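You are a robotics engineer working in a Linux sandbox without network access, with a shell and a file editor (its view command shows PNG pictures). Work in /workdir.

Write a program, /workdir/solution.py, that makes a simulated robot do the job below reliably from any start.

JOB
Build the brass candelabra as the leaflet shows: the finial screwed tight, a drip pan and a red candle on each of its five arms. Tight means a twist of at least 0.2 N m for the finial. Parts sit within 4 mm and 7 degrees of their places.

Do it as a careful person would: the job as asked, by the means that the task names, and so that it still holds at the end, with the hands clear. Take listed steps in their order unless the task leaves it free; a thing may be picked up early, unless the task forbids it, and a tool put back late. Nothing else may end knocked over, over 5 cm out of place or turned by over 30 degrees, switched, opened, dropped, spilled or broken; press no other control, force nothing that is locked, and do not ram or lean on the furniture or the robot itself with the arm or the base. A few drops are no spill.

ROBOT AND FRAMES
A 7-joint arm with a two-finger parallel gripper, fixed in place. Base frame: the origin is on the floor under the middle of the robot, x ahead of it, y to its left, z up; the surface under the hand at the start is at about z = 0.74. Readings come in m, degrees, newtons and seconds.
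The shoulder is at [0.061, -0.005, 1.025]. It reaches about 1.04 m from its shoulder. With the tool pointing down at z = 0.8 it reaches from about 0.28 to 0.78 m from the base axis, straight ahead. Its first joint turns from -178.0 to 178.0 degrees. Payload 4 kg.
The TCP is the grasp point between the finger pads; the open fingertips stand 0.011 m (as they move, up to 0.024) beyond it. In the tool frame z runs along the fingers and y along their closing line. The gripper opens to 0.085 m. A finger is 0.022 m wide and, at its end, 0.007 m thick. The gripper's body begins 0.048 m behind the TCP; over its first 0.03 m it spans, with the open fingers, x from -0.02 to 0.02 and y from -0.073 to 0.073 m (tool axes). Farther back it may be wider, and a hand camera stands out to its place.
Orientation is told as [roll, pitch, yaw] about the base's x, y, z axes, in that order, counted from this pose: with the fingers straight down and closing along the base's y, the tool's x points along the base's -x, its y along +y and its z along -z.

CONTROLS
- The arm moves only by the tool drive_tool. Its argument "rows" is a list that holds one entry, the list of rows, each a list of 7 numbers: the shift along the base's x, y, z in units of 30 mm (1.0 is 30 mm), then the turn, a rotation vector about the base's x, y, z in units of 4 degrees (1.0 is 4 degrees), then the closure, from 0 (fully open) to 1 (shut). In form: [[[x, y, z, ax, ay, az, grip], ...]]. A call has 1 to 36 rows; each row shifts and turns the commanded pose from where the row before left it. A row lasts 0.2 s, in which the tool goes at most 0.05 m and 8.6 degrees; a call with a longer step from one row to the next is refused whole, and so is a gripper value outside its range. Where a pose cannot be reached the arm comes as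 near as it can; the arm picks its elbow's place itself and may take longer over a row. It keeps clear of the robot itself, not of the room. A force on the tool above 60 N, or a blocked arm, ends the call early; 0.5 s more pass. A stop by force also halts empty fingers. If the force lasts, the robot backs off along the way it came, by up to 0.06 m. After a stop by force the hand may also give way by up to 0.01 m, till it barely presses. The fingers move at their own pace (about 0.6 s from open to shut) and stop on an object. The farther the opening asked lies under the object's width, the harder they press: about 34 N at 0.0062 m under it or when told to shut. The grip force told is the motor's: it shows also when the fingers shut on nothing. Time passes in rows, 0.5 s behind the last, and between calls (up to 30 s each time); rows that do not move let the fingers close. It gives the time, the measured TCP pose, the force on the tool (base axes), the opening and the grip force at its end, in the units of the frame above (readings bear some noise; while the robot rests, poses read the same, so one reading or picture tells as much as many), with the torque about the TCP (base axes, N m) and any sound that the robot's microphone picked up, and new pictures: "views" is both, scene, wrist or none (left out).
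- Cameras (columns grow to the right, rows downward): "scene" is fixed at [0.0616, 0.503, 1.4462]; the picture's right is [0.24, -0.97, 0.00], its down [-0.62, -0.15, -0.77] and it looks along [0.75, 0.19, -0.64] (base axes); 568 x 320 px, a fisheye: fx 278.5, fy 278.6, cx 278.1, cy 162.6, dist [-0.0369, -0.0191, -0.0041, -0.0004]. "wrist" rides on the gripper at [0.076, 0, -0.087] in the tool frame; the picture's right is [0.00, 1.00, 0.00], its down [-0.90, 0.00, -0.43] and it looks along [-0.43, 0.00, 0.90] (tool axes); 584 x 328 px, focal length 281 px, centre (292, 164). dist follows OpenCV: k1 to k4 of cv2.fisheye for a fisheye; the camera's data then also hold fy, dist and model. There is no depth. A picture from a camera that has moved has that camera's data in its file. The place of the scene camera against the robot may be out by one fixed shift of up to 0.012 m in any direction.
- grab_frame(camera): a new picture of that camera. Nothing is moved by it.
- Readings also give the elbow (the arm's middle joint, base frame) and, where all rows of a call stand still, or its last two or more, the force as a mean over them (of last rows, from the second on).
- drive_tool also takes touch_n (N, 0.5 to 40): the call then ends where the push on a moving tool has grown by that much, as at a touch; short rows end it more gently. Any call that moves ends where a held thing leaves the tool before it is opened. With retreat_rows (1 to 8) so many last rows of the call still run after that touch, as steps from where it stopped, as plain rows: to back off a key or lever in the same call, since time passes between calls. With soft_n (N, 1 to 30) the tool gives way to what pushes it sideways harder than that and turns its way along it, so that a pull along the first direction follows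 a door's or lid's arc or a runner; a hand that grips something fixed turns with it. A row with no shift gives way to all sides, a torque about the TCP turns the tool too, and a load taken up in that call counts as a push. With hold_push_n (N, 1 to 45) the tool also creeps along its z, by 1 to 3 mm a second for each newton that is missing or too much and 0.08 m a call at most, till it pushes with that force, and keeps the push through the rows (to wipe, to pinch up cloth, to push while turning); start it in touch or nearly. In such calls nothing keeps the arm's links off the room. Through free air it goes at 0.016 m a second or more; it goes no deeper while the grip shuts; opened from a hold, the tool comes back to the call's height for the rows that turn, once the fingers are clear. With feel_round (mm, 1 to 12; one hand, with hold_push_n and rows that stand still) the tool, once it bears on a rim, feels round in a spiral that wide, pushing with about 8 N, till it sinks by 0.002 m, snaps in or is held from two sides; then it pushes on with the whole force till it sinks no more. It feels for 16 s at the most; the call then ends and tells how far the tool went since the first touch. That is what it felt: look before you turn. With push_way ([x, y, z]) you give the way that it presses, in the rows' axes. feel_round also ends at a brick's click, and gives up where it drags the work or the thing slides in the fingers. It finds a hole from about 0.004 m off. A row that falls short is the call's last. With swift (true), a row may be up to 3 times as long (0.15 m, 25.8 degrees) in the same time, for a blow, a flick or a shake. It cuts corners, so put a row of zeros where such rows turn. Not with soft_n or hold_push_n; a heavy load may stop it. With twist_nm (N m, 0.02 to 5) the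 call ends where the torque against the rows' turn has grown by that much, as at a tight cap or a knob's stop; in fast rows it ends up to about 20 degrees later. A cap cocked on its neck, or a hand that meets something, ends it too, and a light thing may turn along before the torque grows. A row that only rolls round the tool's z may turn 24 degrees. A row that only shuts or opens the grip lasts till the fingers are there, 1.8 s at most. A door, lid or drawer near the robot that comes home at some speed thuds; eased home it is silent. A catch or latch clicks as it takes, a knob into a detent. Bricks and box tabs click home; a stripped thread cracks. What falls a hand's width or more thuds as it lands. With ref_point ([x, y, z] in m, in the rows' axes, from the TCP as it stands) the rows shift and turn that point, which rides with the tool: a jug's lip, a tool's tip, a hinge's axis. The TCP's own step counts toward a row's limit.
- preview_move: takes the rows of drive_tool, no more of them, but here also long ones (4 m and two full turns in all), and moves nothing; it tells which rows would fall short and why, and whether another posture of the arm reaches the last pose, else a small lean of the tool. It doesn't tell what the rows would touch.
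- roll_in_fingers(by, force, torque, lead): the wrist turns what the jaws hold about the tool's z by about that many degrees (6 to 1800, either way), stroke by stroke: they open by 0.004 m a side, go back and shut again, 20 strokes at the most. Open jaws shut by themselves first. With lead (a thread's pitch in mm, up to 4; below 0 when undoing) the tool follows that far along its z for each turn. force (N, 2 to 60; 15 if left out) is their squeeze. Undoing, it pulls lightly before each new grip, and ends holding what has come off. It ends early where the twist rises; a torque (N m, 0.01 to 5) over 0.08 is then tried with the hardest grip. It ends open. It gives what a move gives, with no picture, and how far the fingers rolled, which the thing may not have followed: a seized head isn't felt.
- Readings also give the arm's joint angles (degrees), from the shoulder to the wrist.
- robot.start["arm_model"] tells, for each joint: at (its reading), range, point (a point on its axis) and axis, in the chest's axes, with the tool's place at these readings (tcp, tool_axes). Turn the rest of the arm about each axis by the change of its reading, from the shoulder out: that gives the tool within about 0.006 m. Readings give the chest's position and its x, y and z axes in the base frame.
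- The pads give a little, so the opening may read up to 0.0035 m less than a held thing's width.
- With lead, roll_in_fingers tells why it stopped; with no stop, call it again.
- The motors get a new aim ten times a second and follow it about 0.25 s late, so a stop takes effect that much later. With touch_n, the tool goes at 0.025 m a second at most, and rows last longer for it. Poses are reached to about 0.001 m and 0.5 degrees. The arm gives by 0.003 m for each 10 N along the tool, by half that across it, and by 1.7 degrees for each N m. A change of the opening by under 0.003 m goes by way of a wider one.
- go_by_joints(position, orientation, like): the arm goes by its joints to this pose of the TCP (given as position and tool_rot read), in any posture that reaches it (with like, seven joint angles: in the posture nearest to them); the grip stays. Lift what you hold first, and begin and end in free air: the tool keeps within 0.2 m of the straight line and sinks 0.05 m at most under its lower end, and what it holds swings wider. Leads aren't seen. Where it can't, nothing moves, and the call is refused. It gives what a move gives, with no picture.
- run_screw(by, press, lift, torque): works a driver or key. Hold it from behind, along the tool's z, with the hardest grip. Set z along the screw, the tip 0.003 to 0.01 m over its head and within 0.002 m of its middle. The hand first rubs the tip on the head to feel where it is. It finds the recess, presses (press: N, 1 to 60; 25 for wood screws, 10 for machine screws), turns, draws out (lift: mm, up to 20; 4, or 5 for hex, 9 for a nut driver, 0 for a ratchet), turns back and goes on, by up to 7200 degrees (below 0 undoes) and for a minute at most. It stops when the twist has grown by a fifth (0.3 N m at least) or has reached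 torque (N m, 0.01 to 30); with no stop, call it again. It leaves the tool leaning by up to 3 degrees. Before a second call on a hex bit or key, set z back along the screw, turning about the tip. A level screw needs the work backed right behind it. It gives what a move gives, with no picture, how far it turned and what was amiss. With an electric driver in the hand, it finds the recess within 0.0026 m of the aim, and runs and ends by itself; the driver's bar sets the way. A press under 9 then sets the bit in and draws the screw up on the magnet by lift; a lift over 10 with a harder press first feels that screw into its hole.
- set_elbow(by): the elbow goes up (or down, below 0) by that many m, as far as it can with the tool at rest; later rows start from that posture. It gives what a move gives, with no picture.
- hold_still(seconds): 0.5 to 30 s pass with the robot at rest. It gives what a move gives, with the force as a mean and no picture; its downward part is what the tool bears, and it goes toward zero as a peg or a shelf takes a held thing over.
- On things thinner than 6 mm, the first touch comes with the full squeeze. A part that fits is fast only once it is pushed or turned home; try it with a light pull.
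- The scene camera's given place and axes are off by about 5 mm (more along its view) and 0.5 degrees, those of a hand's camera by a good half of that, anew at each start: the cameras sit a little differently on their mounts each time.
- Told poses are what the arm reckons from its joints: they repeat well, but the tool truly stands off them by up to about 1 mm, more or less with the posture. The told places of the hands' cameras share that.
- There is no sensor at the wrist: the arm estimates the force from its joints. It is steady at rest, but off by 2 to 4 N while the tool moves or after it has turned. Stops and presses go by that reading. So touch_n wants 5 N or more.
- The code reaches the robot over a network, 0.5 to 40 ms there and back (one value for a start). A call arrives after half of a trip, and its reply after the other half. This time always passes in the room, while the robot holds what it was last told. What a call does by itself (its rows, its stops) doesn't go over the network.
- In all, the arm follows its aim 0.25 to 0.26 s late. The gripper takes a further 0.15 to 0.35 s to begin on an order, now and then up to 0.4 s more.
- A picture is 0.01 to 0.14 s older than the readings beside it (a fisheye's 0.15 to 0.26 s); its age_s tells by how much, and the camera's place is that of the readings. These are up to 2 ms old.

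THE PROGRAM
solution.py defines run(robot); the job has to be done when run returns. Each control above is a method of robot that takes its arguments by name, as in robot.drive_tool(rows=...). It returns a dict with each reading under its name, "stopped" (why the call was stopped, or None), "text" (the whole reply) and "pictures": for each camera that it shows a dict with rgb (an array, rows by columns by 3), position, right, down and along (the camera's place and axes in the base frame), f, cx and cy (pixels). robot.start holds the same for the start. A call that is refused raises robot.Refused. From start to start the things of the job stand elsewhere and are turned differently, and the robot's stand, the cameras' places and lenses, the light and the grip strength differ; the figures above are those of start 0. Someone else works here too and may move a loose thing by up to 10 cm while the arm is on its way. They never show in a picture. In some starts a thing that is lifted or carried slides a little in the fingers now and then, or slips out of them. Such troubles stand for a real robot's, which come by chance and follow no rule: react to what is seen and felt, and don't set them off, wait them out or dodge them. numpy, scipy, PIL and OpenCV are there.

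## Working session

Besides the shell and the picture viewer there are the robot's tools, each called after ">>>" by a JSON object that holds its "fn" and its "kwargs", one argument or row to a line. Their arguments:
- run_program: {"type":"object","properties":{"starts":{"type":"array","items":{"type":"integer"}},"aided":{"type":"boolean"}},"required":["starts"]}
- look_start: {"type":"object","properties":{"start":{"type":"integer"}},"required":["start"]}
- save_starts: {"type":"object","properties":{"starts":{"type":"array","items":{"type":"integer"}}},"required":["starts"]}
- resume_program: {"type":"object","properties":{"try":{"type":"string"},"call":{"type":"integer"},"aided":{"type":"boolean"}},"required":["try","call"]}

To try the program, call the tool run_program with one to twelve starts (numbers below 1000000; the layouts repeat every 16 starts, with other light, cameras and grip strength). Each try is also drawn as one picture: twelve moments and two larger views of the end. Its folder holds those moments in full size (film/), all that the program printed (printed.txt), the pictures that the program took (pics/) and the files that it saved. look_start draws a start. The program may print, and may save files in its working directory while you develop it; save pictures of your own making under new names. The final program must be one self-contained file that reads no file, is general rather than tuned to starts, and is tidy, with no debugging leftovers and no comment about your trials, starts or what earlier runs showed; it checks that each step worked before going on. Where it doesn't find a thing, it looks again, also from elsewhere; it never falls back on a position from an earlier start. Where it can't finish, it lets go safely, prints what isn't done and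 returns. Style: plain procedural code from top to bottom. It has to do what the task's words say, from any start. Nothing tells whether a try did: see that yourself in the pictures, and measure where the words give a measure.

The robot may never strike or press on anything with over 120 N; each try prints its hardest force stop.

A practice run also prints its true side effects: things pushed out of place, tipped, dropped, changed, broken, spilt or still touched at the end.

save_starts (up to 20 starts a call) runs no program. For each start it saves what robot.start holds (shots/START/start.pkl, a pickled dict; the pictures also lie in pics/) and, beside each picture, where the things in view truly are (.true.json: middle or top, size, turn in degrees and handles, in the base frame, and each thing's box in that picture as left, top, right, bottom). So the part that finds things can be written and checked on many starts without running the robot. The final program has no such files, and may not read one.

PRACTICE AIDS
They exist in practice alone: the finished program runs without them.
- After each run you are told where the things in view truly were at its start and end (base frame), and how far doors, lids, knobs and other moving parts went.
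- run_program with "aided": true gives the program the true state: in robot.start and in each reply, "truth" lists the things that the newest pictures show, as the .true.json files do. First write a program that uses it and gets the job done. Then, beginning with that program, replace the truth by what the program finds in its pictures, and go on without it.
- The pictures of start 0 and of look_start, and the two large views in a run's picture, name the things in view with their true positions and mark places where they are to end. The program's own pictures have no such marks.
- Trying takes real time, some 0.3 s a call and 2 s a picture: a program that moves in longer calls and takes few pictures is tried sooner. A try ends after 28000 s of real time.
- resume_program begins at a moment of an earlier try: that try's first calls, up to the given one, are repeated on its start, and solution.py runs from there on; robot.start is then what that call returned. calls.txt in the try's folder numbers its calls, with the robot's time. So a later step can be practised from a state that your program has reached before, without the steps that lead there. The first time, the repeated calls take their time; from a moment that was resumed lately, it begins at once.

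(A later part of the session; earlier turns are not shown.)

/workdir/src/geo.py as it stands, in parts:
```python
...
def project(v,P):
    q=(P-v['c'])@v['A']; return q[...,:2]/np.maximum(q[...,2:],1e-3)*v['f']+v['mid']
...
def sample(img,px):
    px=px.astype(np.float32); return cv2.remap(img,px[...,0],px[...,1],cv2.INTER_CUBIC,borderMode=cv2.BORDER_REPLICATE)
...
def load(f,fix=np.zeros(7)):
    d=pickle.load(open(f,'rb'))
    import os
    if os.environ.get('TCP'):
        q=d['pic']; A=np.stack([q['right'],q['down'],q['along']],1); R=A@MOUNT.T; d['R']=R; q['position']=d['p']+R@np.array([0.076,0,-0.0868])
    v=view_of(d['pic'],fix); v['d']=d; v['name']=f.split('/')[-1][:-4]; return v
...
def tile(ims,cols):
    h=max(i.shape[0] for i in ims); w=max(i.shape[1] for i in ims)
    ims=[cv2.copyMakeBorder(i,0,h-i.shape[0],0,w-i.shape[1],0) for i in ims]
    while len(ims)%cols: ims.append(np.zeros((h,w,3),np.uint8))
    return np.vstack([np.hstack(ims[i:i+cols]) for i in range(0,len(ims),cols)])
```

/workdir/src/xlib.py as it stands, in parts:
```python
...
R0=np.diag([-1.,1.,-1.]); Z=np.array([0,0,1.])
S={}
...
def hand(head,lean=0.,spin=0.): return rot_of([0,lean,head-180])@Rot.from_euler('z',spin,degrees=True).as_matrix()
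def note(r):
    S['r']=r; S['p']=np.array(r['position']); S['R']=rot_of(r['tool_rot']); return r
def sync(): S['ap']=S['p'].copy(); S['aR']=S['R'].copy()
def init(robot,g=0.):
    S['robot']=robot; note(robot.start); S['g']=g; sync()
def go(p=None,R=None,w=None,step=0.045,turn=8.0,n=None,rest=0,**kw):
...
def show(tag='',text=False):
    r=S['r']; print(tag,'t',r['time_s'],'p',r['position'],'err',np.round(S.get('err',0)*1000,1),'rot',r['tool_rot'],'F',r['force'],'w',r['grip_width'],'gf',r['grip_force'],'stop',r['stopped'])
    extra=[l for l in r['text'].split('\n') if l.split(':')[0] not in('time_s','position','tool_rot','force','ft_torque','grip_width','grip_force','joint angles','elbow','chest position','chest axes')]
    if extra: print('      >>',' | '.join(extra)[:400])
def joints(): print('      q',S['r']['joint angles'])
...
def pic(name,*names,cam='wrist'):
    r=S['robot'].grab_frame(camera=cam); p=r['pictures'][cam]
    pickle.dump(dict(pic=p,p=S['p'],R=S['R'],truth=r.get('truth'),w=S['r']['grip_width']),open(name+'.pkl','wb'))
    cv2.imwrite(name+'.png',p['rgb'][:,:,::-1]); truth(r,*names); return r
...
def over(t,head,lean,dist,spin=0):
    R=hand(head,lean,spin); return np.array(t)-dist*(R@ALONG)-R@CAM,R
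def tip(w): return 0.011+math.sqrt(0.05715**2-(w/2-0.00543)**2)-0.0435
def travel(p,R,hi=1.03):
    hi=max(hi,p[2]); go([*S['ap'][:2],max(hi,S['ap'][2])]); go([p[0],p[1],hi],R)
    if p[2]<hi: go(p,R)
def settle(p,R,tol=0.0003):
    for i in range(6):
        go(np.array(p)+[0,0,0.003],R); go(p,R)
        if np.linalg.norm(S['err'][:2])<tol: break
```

View /workdir/v/t.png

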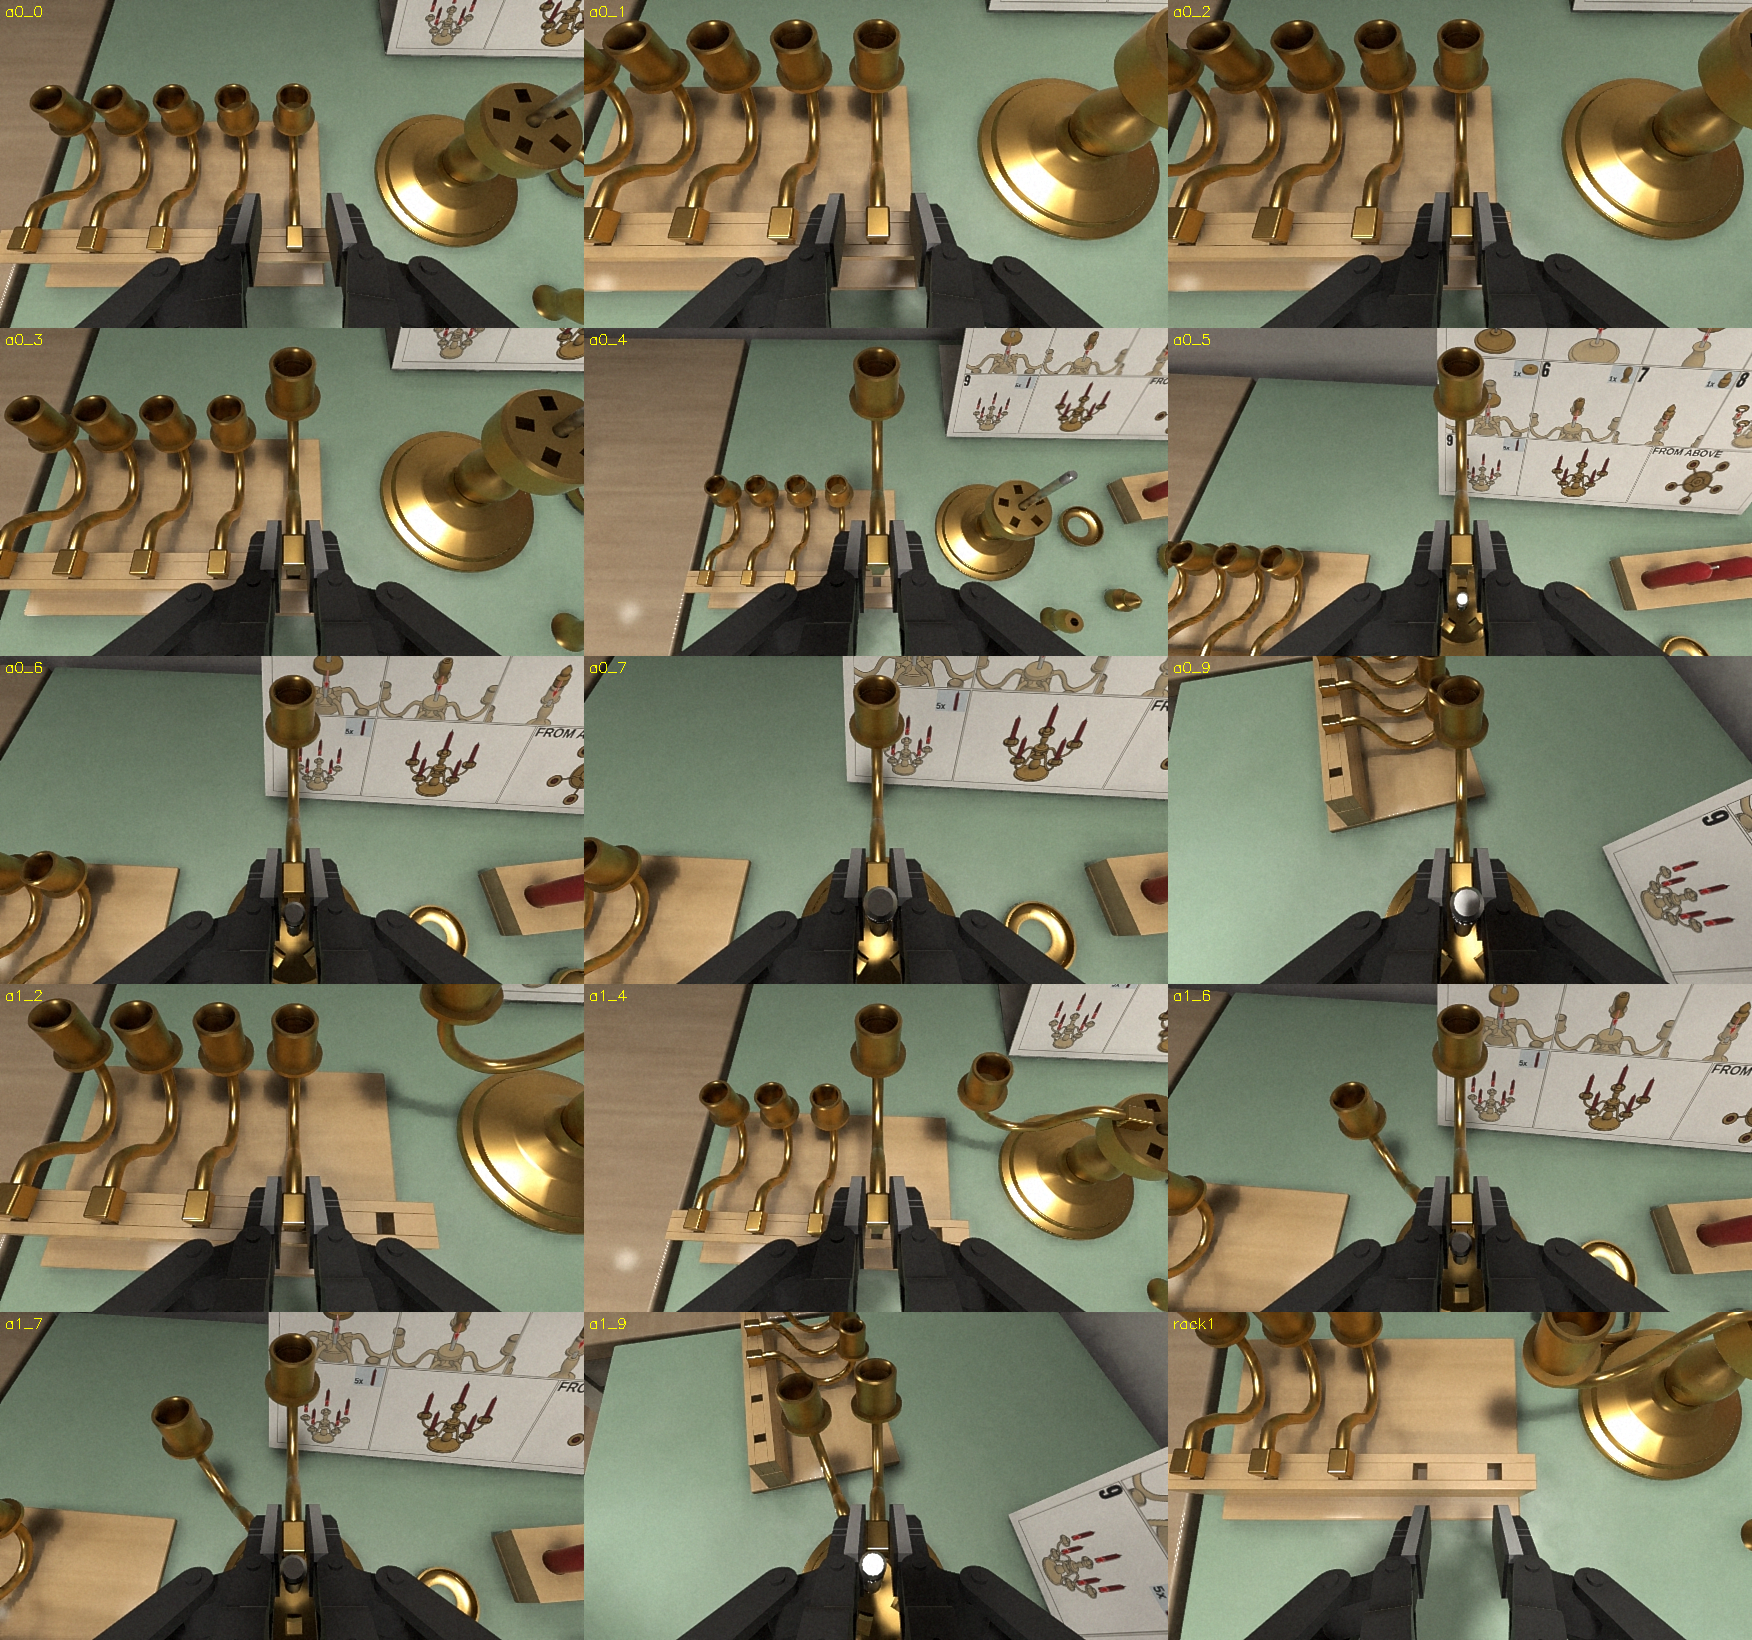

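```bash
cd /workdir && cat > chk2.py <<'EOF'
import sys,os; os.environ['TCP']='1'; sys.path.insert(0,'src')
from geo import *
np.set_printoptions(precision=4,suppress=True,linewidth=200)
for s in range(16):
    d=pickle.load(open(f'shots/{s}/start.pkl','rb')); q=d['pictures']['wrist']
    R=Rot.from_euler('xyz',d['tool_rot'],degrees=True).as_matrix()@np.diag([-1,1,-1.]); A=np.stack([q['right'],q['down'],q['along']],1)
    print(s,d['tool_rot'],R.T@(np.array(q['position'])-d['position']),R.T@A[:,2],round(q['f'],1),q['cx'],q['cy'],q['rgb'].shape,d['joint angles'],d['arm_model'][0]['point'] if isinstance(d['arm_model'],list) else '')
print(d.keys()); print(d['arm_model']); print({k:v for k,v in q.items() if k!='rgb'})
fix,C,dv=pickle.load(open('cal1.pkl','rb'))
ims=[]
for n in ['rack0','rack1','a1_2']:
    v=load(f'runs/008_start0/{n}.pkl',fix); A=Rot.from_euler('z',46,degrees=True).as_matrix()
    g=np.stack(np.meshgrid(np.arange(-20,20,.1),np.arange(-15,15,.1)),-1); P=np.concatenate([g,0*g[...,:1]],-1)/1000@A.T+[0.149,0.6299,0.800]
    im=sample(v['img'],project(v,P))[:,:,::-1].clip(0,255).astype(np.uint8).copy()
    for k in (-5,0,5): cv2.line(im,(200+k*10,0),(200+k*10,90),(0,255,0)); cv2.line(im,(0,150+k*10),(90,150+k*10),(0,255,0))
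    ims.append(im)
cv2.imwrite('v/t.png',tile(ims,3))
EOF
python chk2.py
```

```text
0 [0.0, 0.0, 0.0] [ 0.0775  0.0002 -0.0867] [-0.4295 -0.0004  0.903 ] 281.4 292.0 164.0 (328, 584, 3) [14.6, 26.1, -26.8, 87.7, 12.3, 69.2, 136.6] 
1 [0.0, 0.0, 0.0] [ 0.0753  0.0009 -0.0866] [-0.4305 -0.0013  0.9026] 281.4 292.0 164.0 (328, 584, 3) [35.3, 26.3, -4.9, 73.2, 2.2, 80.6, 139.9] 
2 [0.0, 0.0, 0.0] [ 0.0752  0.0003 -0.0865] [-0.4297 -0.0007  0.903 ] 281.4 292.0 164.0 (328, 584, 3) [-20.8, 24.2, -60.8, 90.6, 21.5, 78.0, 137.6] 
3 [0.0, 0.0, 0.0] [ 0.0761  0.0009 -0.087 ] [-0.4304  0.0014  0.9027] 281.4 292.0 164.0 (328, 584, 3) [25.7, 27.7, -14.6, 77.8, 6.9, 75.4, 139.6] 
4 [0.0, 0.0, 0.0] [ 0.0776  0.     -0.0866] [-0.4308 -0.0008  0.9024] 281.4 292.0 164.0 (328, 584, 3) [4.8, 15.4, -31.8, 82.6, 8.1, 84.3, 143.6] 
5 [0.0, 0.0, 0.0] [ 0.0778 -0.0001 -0.0867] [-0.4302  0.0002  0.9028] 281.4 292.0 164.0 (328, 584, 3) [81.2, 17.3, -1.0, 87.6, 0.3, 75.1, 97.7] 
6 [0.0, 0.0, 0.0] [ 0.0755 -0.0001 -0.0869] [-0.4299 -0.0003  0.9029] 281.4 292.0 164.0 (328, 584, 3) [83.2, 12.7, -27.0, 90.0, 5.8, 78.7, 69.3] 
7 [0.0, 0.0, 0.0] [ 0.0755 -0.0001 -0.0867] [-0.431   0.0011  0.9024] 281.4 292.0 164.0 (328, 584, 3) [-11.3, 20.4, -43.1, 95.0, 14.6, 70.4, 145.1] 
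8 [0.0, 0.0, 0.1] [ 0.0764 -0.0003 -0.0862] [-0.4319 -0.0005  0.9019] 281.4 292.0 164.0 (328, 584, 3) [12.7, 27.5, -28.1, 69.5, 12.6, 85.9, 141.1] 
9 [0.0, -0.1, -0.1] [ 0.0762  0.0012 -0.0866] [-0.4312  0.001   0.9023] 281.4 292.0 164.0 (328, 584, 3) [3.3, 26.0, -36.2, 83.4, 15.5, 75.6, 139.4] 
10 [0.0, 0.0, 0.0] [ 0.0752  0.0006 -0.0865] [-0.4304 -0.0007  0.9026] 281.4 292.0 164.0 (328, 584, 3) [55.1, 16.2, -5.2, 83.4, 1.5, 80.4, 119.6] 
11 [0.0, 0.0, 0.1] [ 0.075  -0.0007 -0.0866] [-0.4299 -0.0007  0.9029] 281.4 292.0 164.0 (328, 584, 3) [50.9, 12.0, -4.7, 84.9, 1.0, 83.2, 124.4] 
12 [0.0, 0.0, 0.0] [ 0.0752 -0.0006 -0.0864] [-0.4302 -0.0001  0.9027] 281.4 292.0 164.0 (328, 584, 3) [63.9, 16.2, 0.0, 83.2, 0.0, 80.6, 116.0] 
13 [0.0, -0.1, 0.2] [ 0.0756 -0.0011 -0.0866] [-0.4312 -0.0024  0.9023] 281.4 292.0 164.0 (328, 584, 3) [70.6, 21.1, -4.0, 92.3, 1.7, 66.7, 105.2] 
14 [0.0, 0.0, 0.1] [ 0.0774  0.0001 -0.0865] [-0.4315 -0.0016  0.9022] 281.4 292.0 164.0 (328, 584, 3) [-5.0, 32.8, -41.9, 78.6, 21.8, 76.7, 142.8] 
15 [0.0, 0.1, 0.0] [ 0.077  -0.0012 -0.0867] [-0.4317 -0.0009  0.9019] 281.4 292.0 164.0 (328, 584, 3) [32.1, 28.5, -10.7, 80.0, 5.3, 72.1, 136.9] 
dict_keys(['stopped', 'text', 'time_s', 'position', 'tool_rot', 'force', 'ft_torque', 'grip_width', 'grip_force', 'joint angles', 'elbow', 'chest position', 'chest axes', 'pictures', 'arm_model'])
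{'at': [32.1, 28.46, -10.68, 79.97, 5.31, 72.12, 136.86], 'range': [[-175.0, 175.0], [-126.0, 126.0], [-175.0, 175.0], [2.0, 145.0], [-175.0, 175.0], [-117.0, 117.0], [-175.0, 175.0]], 'point': [[0.06, 0.0, -0.1284], [0.0629, -0.0046, 0.0], [0.1512, 0.0433, 0.185], [0.2319, 0.1014, 0.3705], [0.3723, 0.2418, 0.3068], [0.4457, 0.3108, 0.2742], [0.4454, 0.3109, 0.1068]], 'axis': [[0.0, 0.0, 1.0], [-0.5315, 0.8471, 0.0], [-0.4037, -0.2533, -0.8792], [-0.6603, 0.7458, 0.0883], [-0.6939, -0.6509, 0.308], [-0.684, 0.7295, 0.0003], [0.001, 0.0005, 1.0]], 'slides': [False, False, False, False, False, False, False], 'tcp': [0.4453, 0.3108, -0.0353], 'tool_axes': [[-1.0, -0.0003, 0.001], [-0.0003, 1.0, -0.0005], [-0.001, -0.0005, -1.0]]}
{'position': array([0.3686, 0.3097, 1.0763]), 'right': array([ 0.002 ,  1.    , -0.0001]), 'down': array([ 0.9027, -0.0018,  0.4301]), 'along': array([ 0.4301, -0.0009, -0.9027]), 'f': 281.4, 'cx': 292.0, 'cy': 164.0, 'age_s': 0.042}
```

View /workdir/v/t.png

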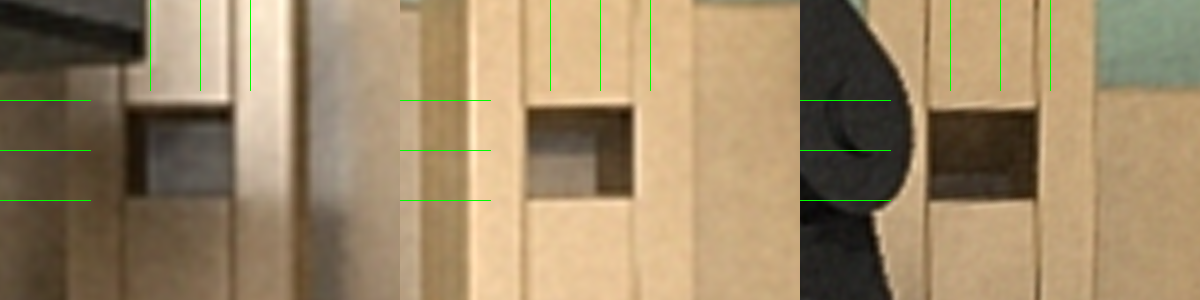

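```bash
cd /workdir && python - <<'EOF'
import pickle,json
d=pickle.load(open('shots/0/start.pkl','rb')); open('src/armmodel.py','w').write('ARM='+repr(d['arm_model'])+'\n')
EOF
cat > src/ik.py <<'EOF'
from scipy.optimize import least_squares
def fk(q):
    p=np.array(ARM['tcp']); R=np.array(ARM['tool_axes']).T
    for a,o,d in list(zip(ARM['axis'],ARM['point'],np.array(q)-ARM['at']))[::-1]:
        T=Rot.from_rotvec(np.array(a)/np.linalg.norm(a)*d,degrees=True).as_matrix(); p=o+T@(p-o); R=T@R
    return p+[0,0,1.025],R
def ik(p,R,side):
    w=p-0.31*R[:,2]; az=math.degrees(math.atan2(w[1],w[0]-0.06)); best=None
    for j5 in (-70,0,70):
        seed=np.array([az,35,0,100,j5,40*side,-j5])
        def res(q):
            a,B=fk(q); return np.r_[(a-p)*1000,Rot.from_matrix(B@R.T).as_rotvec(degrees=True)*3,q[2]*0.02,(q-seed)*0.001]
        s=least_squares(res,seed,max_nfev=40)
        c=s.cost+(s.x[5]*side<0)*100+abs(s.x[[4,6]]).max()*0.01
        if best is None or c<best[0]: best=(c,s.x)
    return best[1]
def byj(p,R,side):
    q=ik(np.array(p),R,side); e=Rot.from_matrix(R@R0).as_euler('xyz',degrees=True)
    note(S['robot'].go_by_joints(position=[float(x) for x in p],orientation=[float(x) for x in e],like=[float(x) for x in q])); S['err']=S['p']-p; sync(); print('   wanted',q.round(0)); 
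EOF
cat > src/x7.py <<'EOF'
ROD=np.array([0.3029,0.5753])
ARMS=np.array([(147.9,630.1),(114,662.8),(80.2,695.3),(46.2,728.2),(12.5,760.9)])/1000+[0.0011,-0.0002]
def frame(yaw,droop=0): return Rot.from_euler('yz',[droop,yaw],degrees=True).as_matrix()
def run(robot):
    init(robot); sock=48.6
    go([0.25,0.52,1.03],hand(62,25)); 
    byj([0.2,0.6,1.0],hand(46,46),-1); show('flip'); joints()
    for k in range(5):
        A=frame(46,3.8); o=np.array([*ARMS[k],0.8005]); lean=50
        Rl=hand(0,lean)   # tool in arm frame
        corner=np.array([0.005,0,0.002])
        pl=corner-Rl[:,2]*tip(0.011)+Rl[:,0]*0.011
        go(o+A@pl+[0,0,0.17],A@Rl,w=0.032); joints()
        go(o+A@pl+[0,0,0.015]); go(o+A@pl,touch_n=10); show('down'); joints(); pic(f'a{k}_1')
        go(w=0,rest=2); show('shut')
        Rl=A.T@S['R']; pl=A.T@(S['p']-o)
        go(S['p']+[0,0,0.03],step=0.015)
        go(S['p']+[0,0,0.14]); show('lift'); joints()
        B=frame(sock); q=np.array([*ROD,0.853])+B@[0.019,0,0]
        go(q+B@(pl+[0,0.07,0.115]),B@Rl); show('standoff'); joints(); r=pic(f'a{k}_4','hub')
        if k:
            y=[t['yaw'] for t in r['truth'] if 'socket hub' in t['name']][0]; sock=(y-48+36)%72+48-36; print('sock',sock)
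        B=frame(sock); q=np.array([*ROD,0.853])+B@[0.019,0,0]
        go(q+B@pl+[0,0,0.115],B@Rl); show('hover'); joints()
        go(q+B@pl+[0,0,0.028],step=0.02); show('low'); joints()
        r=go(q+B@pl+[0,0,0.015],touch_n=8,step=0.002); show('enter')
        if S['p'][2]>(q+B@pl)[2]+0.017:
            r=go(n=2,hold_push_n=5,feel_round=3,push_way=[0,0,-1]); show('feel'); print(S['p']-(q+B@pl))
        r=go(q+B@pl+[0,0,0.001],touch_n=8); show('insert'); joints(); pic(f'a{k}_7','hub')
        c=np.array([*ROD,0])
        def turn(deg,dz=0):
            global_rows=[]; p0=S['ap'].copy(); R1=S['aR'].copy(); n=12; last=p0
            for i in range(1,n+1):
                T=frame(deg*i/n); p=c+T@(p0-c)+[0,0,dz*i/n]; global_rows.append([*((p-last)/0.03),0,0,deg/n/4,S['g']]); last=p
            note(robot.drive_tool(rows=[[[float(x) for x in r] for r in global_rows]])); S['err']=S['p']-p; S['ap']=p; S['aR']=T@R1
        if k<4: turn(-72); show('turned'); joints()
        go(w=0.017,rest=3); show('open')
        go(S['ap']+[0,0,0.025]); 
        if k<4: turn(72,0.03); show('back')
        go([*S['ap'][:2],1.0]); go(w=0.07); show('away'); joints(); pic(f'a{k}_10','hub')
    go([0.25,0.52,1.05],hand(50,50)); byj([0.25,0.5,1.05],hand(60,20),1); show('flip'); joints()
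    travel(*over([*ROD,0.853],62,25,0.25),1.0); pic('hub0','arm','hub')
    for name,base,gz,w,head,seat in [('cover',[0.2313,0.3351,0.74],0.001,0.052,55,0.865),('slim',[0.2745,0.4463,0.74],0.022,0.026,55,0.876),('finial',[0.3508,0.403,0.74],0.003,0.026,55,None)]:
        base=np.array(base); R=hand(head,0 if name!='cover' else 10)
        g=base+[0,0,gz]-R[:,2]*tip(w)+R[:,0]*(0.011 if name=='cover' else 0)
        travel(g+[0,0,0.08],R); go(w=w+0.018); pic(name+'0')
        go(g+[0,0,0.03]); go(g,touch_n=8); show('down'); joints()
        go(w=0,rest=2); show('shut'); pic(name+'1')
        off=S['R'].T@(base-S['p']); R=S['R']
        go(g+[0,0,0.26]); show('lift')
        p=np.r_[ROD,0.942]-R@off
        go(p-[0.025,0.05,-0.02],R); pic(name+'2')
        travel(p,R,0.99); settle(p,R); show('hover'); joints(); pic(name+'3',name)
        r=go(p-[0,0,0.014],touch_n=8,step=0.002); show('thread'); pic(name+'4',name)
        if seat is None: break
        if r['stopped']:
            r=go(n=2,hold_push_n=8,feel_round=4,push_way=[0,0,-1]); show('feel'); pic(name+'5',name,'foot')
        q=S['p'].copy(); q[2]=p[2]-0.942+seat
        r=go(q,touch_n=8); show('lower'); pic(name+'6',name,'hub')
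        go(w=w+0.015,rest=3); show('open')
        go(S['p']+[0,0,0.15]); show('away'); pic(name+'7',name,'hub','arm')
    for i in range(3):
        note(robot.roll_in_fingers(by=720,force=15,torque=0.3,lead=1.25)); show('roll'); joints(); pic(f'roll{i}','finial','hub','foot','slim')
EOF
cat src/xlib.py src/armmodel.py src/ik.py src/x7.py > solution.py; python - <<'EOF'
exec(open('/workdir/solution.py').read())
print(fk([14.6,26.1,-26.8,87.7,12.3,69.2,136.6])); print(fk([59.7, 30.4, -13.7, 86.3, 16.1, 40.1, -18.2]),hand(62,25))
for p,R,s in [([0.2,0.6,1.0],hand(46,46),-1),([0.25,0.5,1.05],hand(60,20),1),([0.31,0.58,0.88],hand(-24,50),-1),([0.01,0.76,0.83],hand(46,46),-1)]: print(ik(np.array(p),R,s).round(0))
EOF
```

```text
(array([0.44718055, 0.24669387, 0.98379053]), array([[-9.99999645e-01, -6.87916504e-04, -5.34975724e-04],
       [-6.87094405e-04,  9.99998537e-01, -1.57269092e-03],
       [ 5.36066847e-04, -1.57230273e-03, -9.99998645e-01]]))
(array([0.30026141, 0.57057749, 0.97199488]), array([[ 4.25160362e-01,  8.83064696e-01,  1.98583515e-01],
       [ 8.00583648e-01, -4.69250961e-01,  3.72651871e-01],
       [ 4.22261222e-01,  5.45920073e-04, -9.06474059e-01]])) [[ 0.42548573  0.88294759  0.19840726]
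 [ 0.80022228 -0.46947156  0.37314978]
 [ 0.42261826  0.         -0.90630779]]
[  92.   26.   -0.  100. -117.  -35.   86.]
[ 71.  18.   0.  88.   5.  55. -13.]
[  87.   66.   -0.   45. -134.  -91.   60.]
[ 109.   62.   -0.   62. -121.  -49.   79.]
```

>>> {"fn": "resume_program", "kwargs": {
  "try": "runs/007_start0",
  "call": 61,
  "aided": true
}}

```text
start 0: the program ran to its end; ended at 517 s after 193 calls; force stops 0; side effects: none; picture: runs/009_start0/film.png
truly, at the start (base frame, m): candelabra foot middle [0.303, 0.576, 0.837], turned -55.0 degrees; thick baluster middle [0.188, 0.428, 0.767], turned -45.0 degrees; five socket hub middle [0.134, 0.475, 0.751], turned -66.0 degrees; hub cover middle [0.232, 0.335, 0.745], turned -24.0 degrees; slim baluster middle [0.275, 0.446, 0.762], turned -39.0 degrees; candelabra arm middle [0.054, 0.802, 0.791], turned 46.0 degrees; drip pan middle [0.401, 0.487, 0.745], turned -68.0 degrees; dinner candle middle [0.489, 0.453, 0.803], turned -36.0 degrees; candelabra arm middle [0.088, 0.769, 0.791], turned 46.0 degrees; drip pan middle [0.455, 0.367, 0.745], turned -60.0 degrees; dinner candle middle [0.528, 0.426, 0.803], turned -36.0 degrees; candelabra arm middle [0.122, 0.737, 0.791], turned 46.0 degrees; drip pan middle [0.539, 0.275, 0.745], turned -63.0 degrees; dinner candle middle [0.566, 0.398, 0.803], turned -36.0 degrees; candelabra arm middle [0.155, 0.704, 0.791], turned 46.0 degrees; drip pan middle [0.31, 0.288, 0.745], turned -46.0 degrees
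truly, at the end (base frame, m): candelabra foot middle [0.303, 0.576, 0.837], turned -55.0 degrees; thick baluster middle [0.303, 0.576, 0.803], turned -52.0 degrees; five socket hub middle [0.304, 0.575, 0.842], turned 43.0 degrees; hub cover middle [0.401, 0.633, 0.745], turned 161.0 degrees; slim baluster middle [0.275, 0.446, 0.762], turned -39.0 degrees; candelabra arm middle [-0.024, 0.825, 0.791], turned 36.0 degrees; drip pan middle [0.401, 0.487, 0.745], turned -68.0 degrees; dinner candle middle [0.489, 0.453, 0.803], turned -36.0 degrees; candelabra arm middle [0.371, 0.538, 0.845], turned -29.0 degrees; drip pan middle [0.455, 0.367, 0.745], turned -60.0 degrees; dinner candle middle [0.528, 0.426, 0.803], turned -36.0 degrees; candelabra arm middle [0.192, 0.782, 0.752], turned -15.0 degrees; drip pan middle [0.539, 0.275, 0.745], turned -63.0 degrees; dinner candle middle [0.566, 0.398, 0.803], turned -36.0 degrees; candelabra arm middle [0.227, 0.566, 0.845], turned -173.0 degrees; drip pan middle [0.31, 0.288, 0.745], turned -46.0 degrees
8, 1.03] | joints allow a turn about the tool's z of: [220.0, -220.0]
lift t 319.6 p [0.3503, 0.4026, 1.0267] err [-0.5 -0.4 -0.4] rot [-0.1, -0.2, -124.9] F [-0.6, 0.7, -3.4] w 0.0262 gf 33.7 stop None
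      >> joints allow a turn about the tool's z of: [220.0, -220.0]
hover t 327.7 p [0.3028, 0.5753, 0.9687] err [-0.2  0.  -0.3] rot [0.0, -0.1, -125.0] F [-0.4, 0.9, -2.1] w 0.0262 gf 33.8 stop None
      >> joints allow a turn about the tool's z of: [180.0, -200.0]
      q [65.7, 48.0, -3.4, 47.3, 2.5, 84.8, -13.2]
thread t 329.6 p [0.3033, 0.576, 0.9558] err [0.3 0.7 0.8] rot [0.0, 0.0, -125.0] F [0.7, -0.7, 2.2] w 0.0262 gf 33.5 stop None
      >> joints allow a turn about the tool's z of: [180.0, -210.0]
roll t 388.6 p [0.3036, 0.5761, 0.9535] err [0.3 0.7 0.8] rot [0.0, 0.4, -125.5] F [1.6, 0.8, -0.7] w 0.0388 gf 0.1 stop None
      >> mean force: [1.76, 1.18, -0.63] | fingers rolled: 720.0 | strokes: 6
      q [63.8, 48.3, -8.4, 49.9, 6.4, 81.7, -15.8]
      T candelabra foot [0.303, 0.576, 0.837] yaw -55.0 tilt 0 [0.74, 0.934]
      T five socket hub [0.303, 0.575, 0.842] yaw 43.0 tilt 0 [0.831, 0.853]
      T hub cover [0.401, 0.633, 0.745] yaw 161.0 tilt 0 [0.74, 0.751]
      T slim baluster [0.275, 0.446, 0.762] yaw -39.0 tilt 0 [0.74, 0.785]
roll t 447.9 p [0.3032, 0.5757, 0.9515] err [0.3 0.7 0.8] rot [-0.6, -0.1, -125.5] F [0.7, -0.9, 0.7] w 0.0388 gf 0.1 stop None
      >> mean force: [0.69, -0.68, 0.59] | fingers rolled: 720.0 | strokes: 6
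      q [62.8, 48.8, -10.3, 49.6, 7.2, 82.1, -16.1]
      T candelabra foot [0.303, 0.576, 0.837] yaw -55.0 tilt 0 [0.74, 0.934]
      T five socket hub [0.303, 0.575, 0.842] yaw 43.0 tilt 0 [0.831, 0.853]
      T hub cover [0.401, 0.633, 0.745] yaw 161.0 tilt 0 [0.74, 0.751]
      T slim baluster [0.275, 0.446, 0.762] yaw -39.0 tilt 0 [0.74, 0.785]
roll t 516.8 p [0.3037, 0.5762, 0.951] err [0.3 0.7 0.8] rot [-0.7, 0.1, -124.3] F [-0.3, -1.4, 0.9] w 0.0392 gf 0.0 stop the twist at the wrist rose to the torque asked for
      >> mean force: [-0.62, -1.34, 0.91] | fingers rolled: 711.0 | strokes: 7 | stopped: the twist at the wrist rose to the torque asked for
      q [62.5, 48.8, -10.8, 49.8, 7.5, 81.8, -15.0]
      T candelabra foot [0.303, 0.576, 0.837] yaw -55.0 tilt 0 [0.74, 0.934]
      T five socket hub [0.304, 0.575, 0.842] yaw 43.0 tilt 0 [0.831, 0.853]
      T hub cover [0.401, 0.633, 0.745] yaw 161.0 tilt 0 [0.74, 0.751]
      T slim baluster [0.275, 0.446, 0.762] yaw -39.0 tilt 0 [0.74, 0.785]
```

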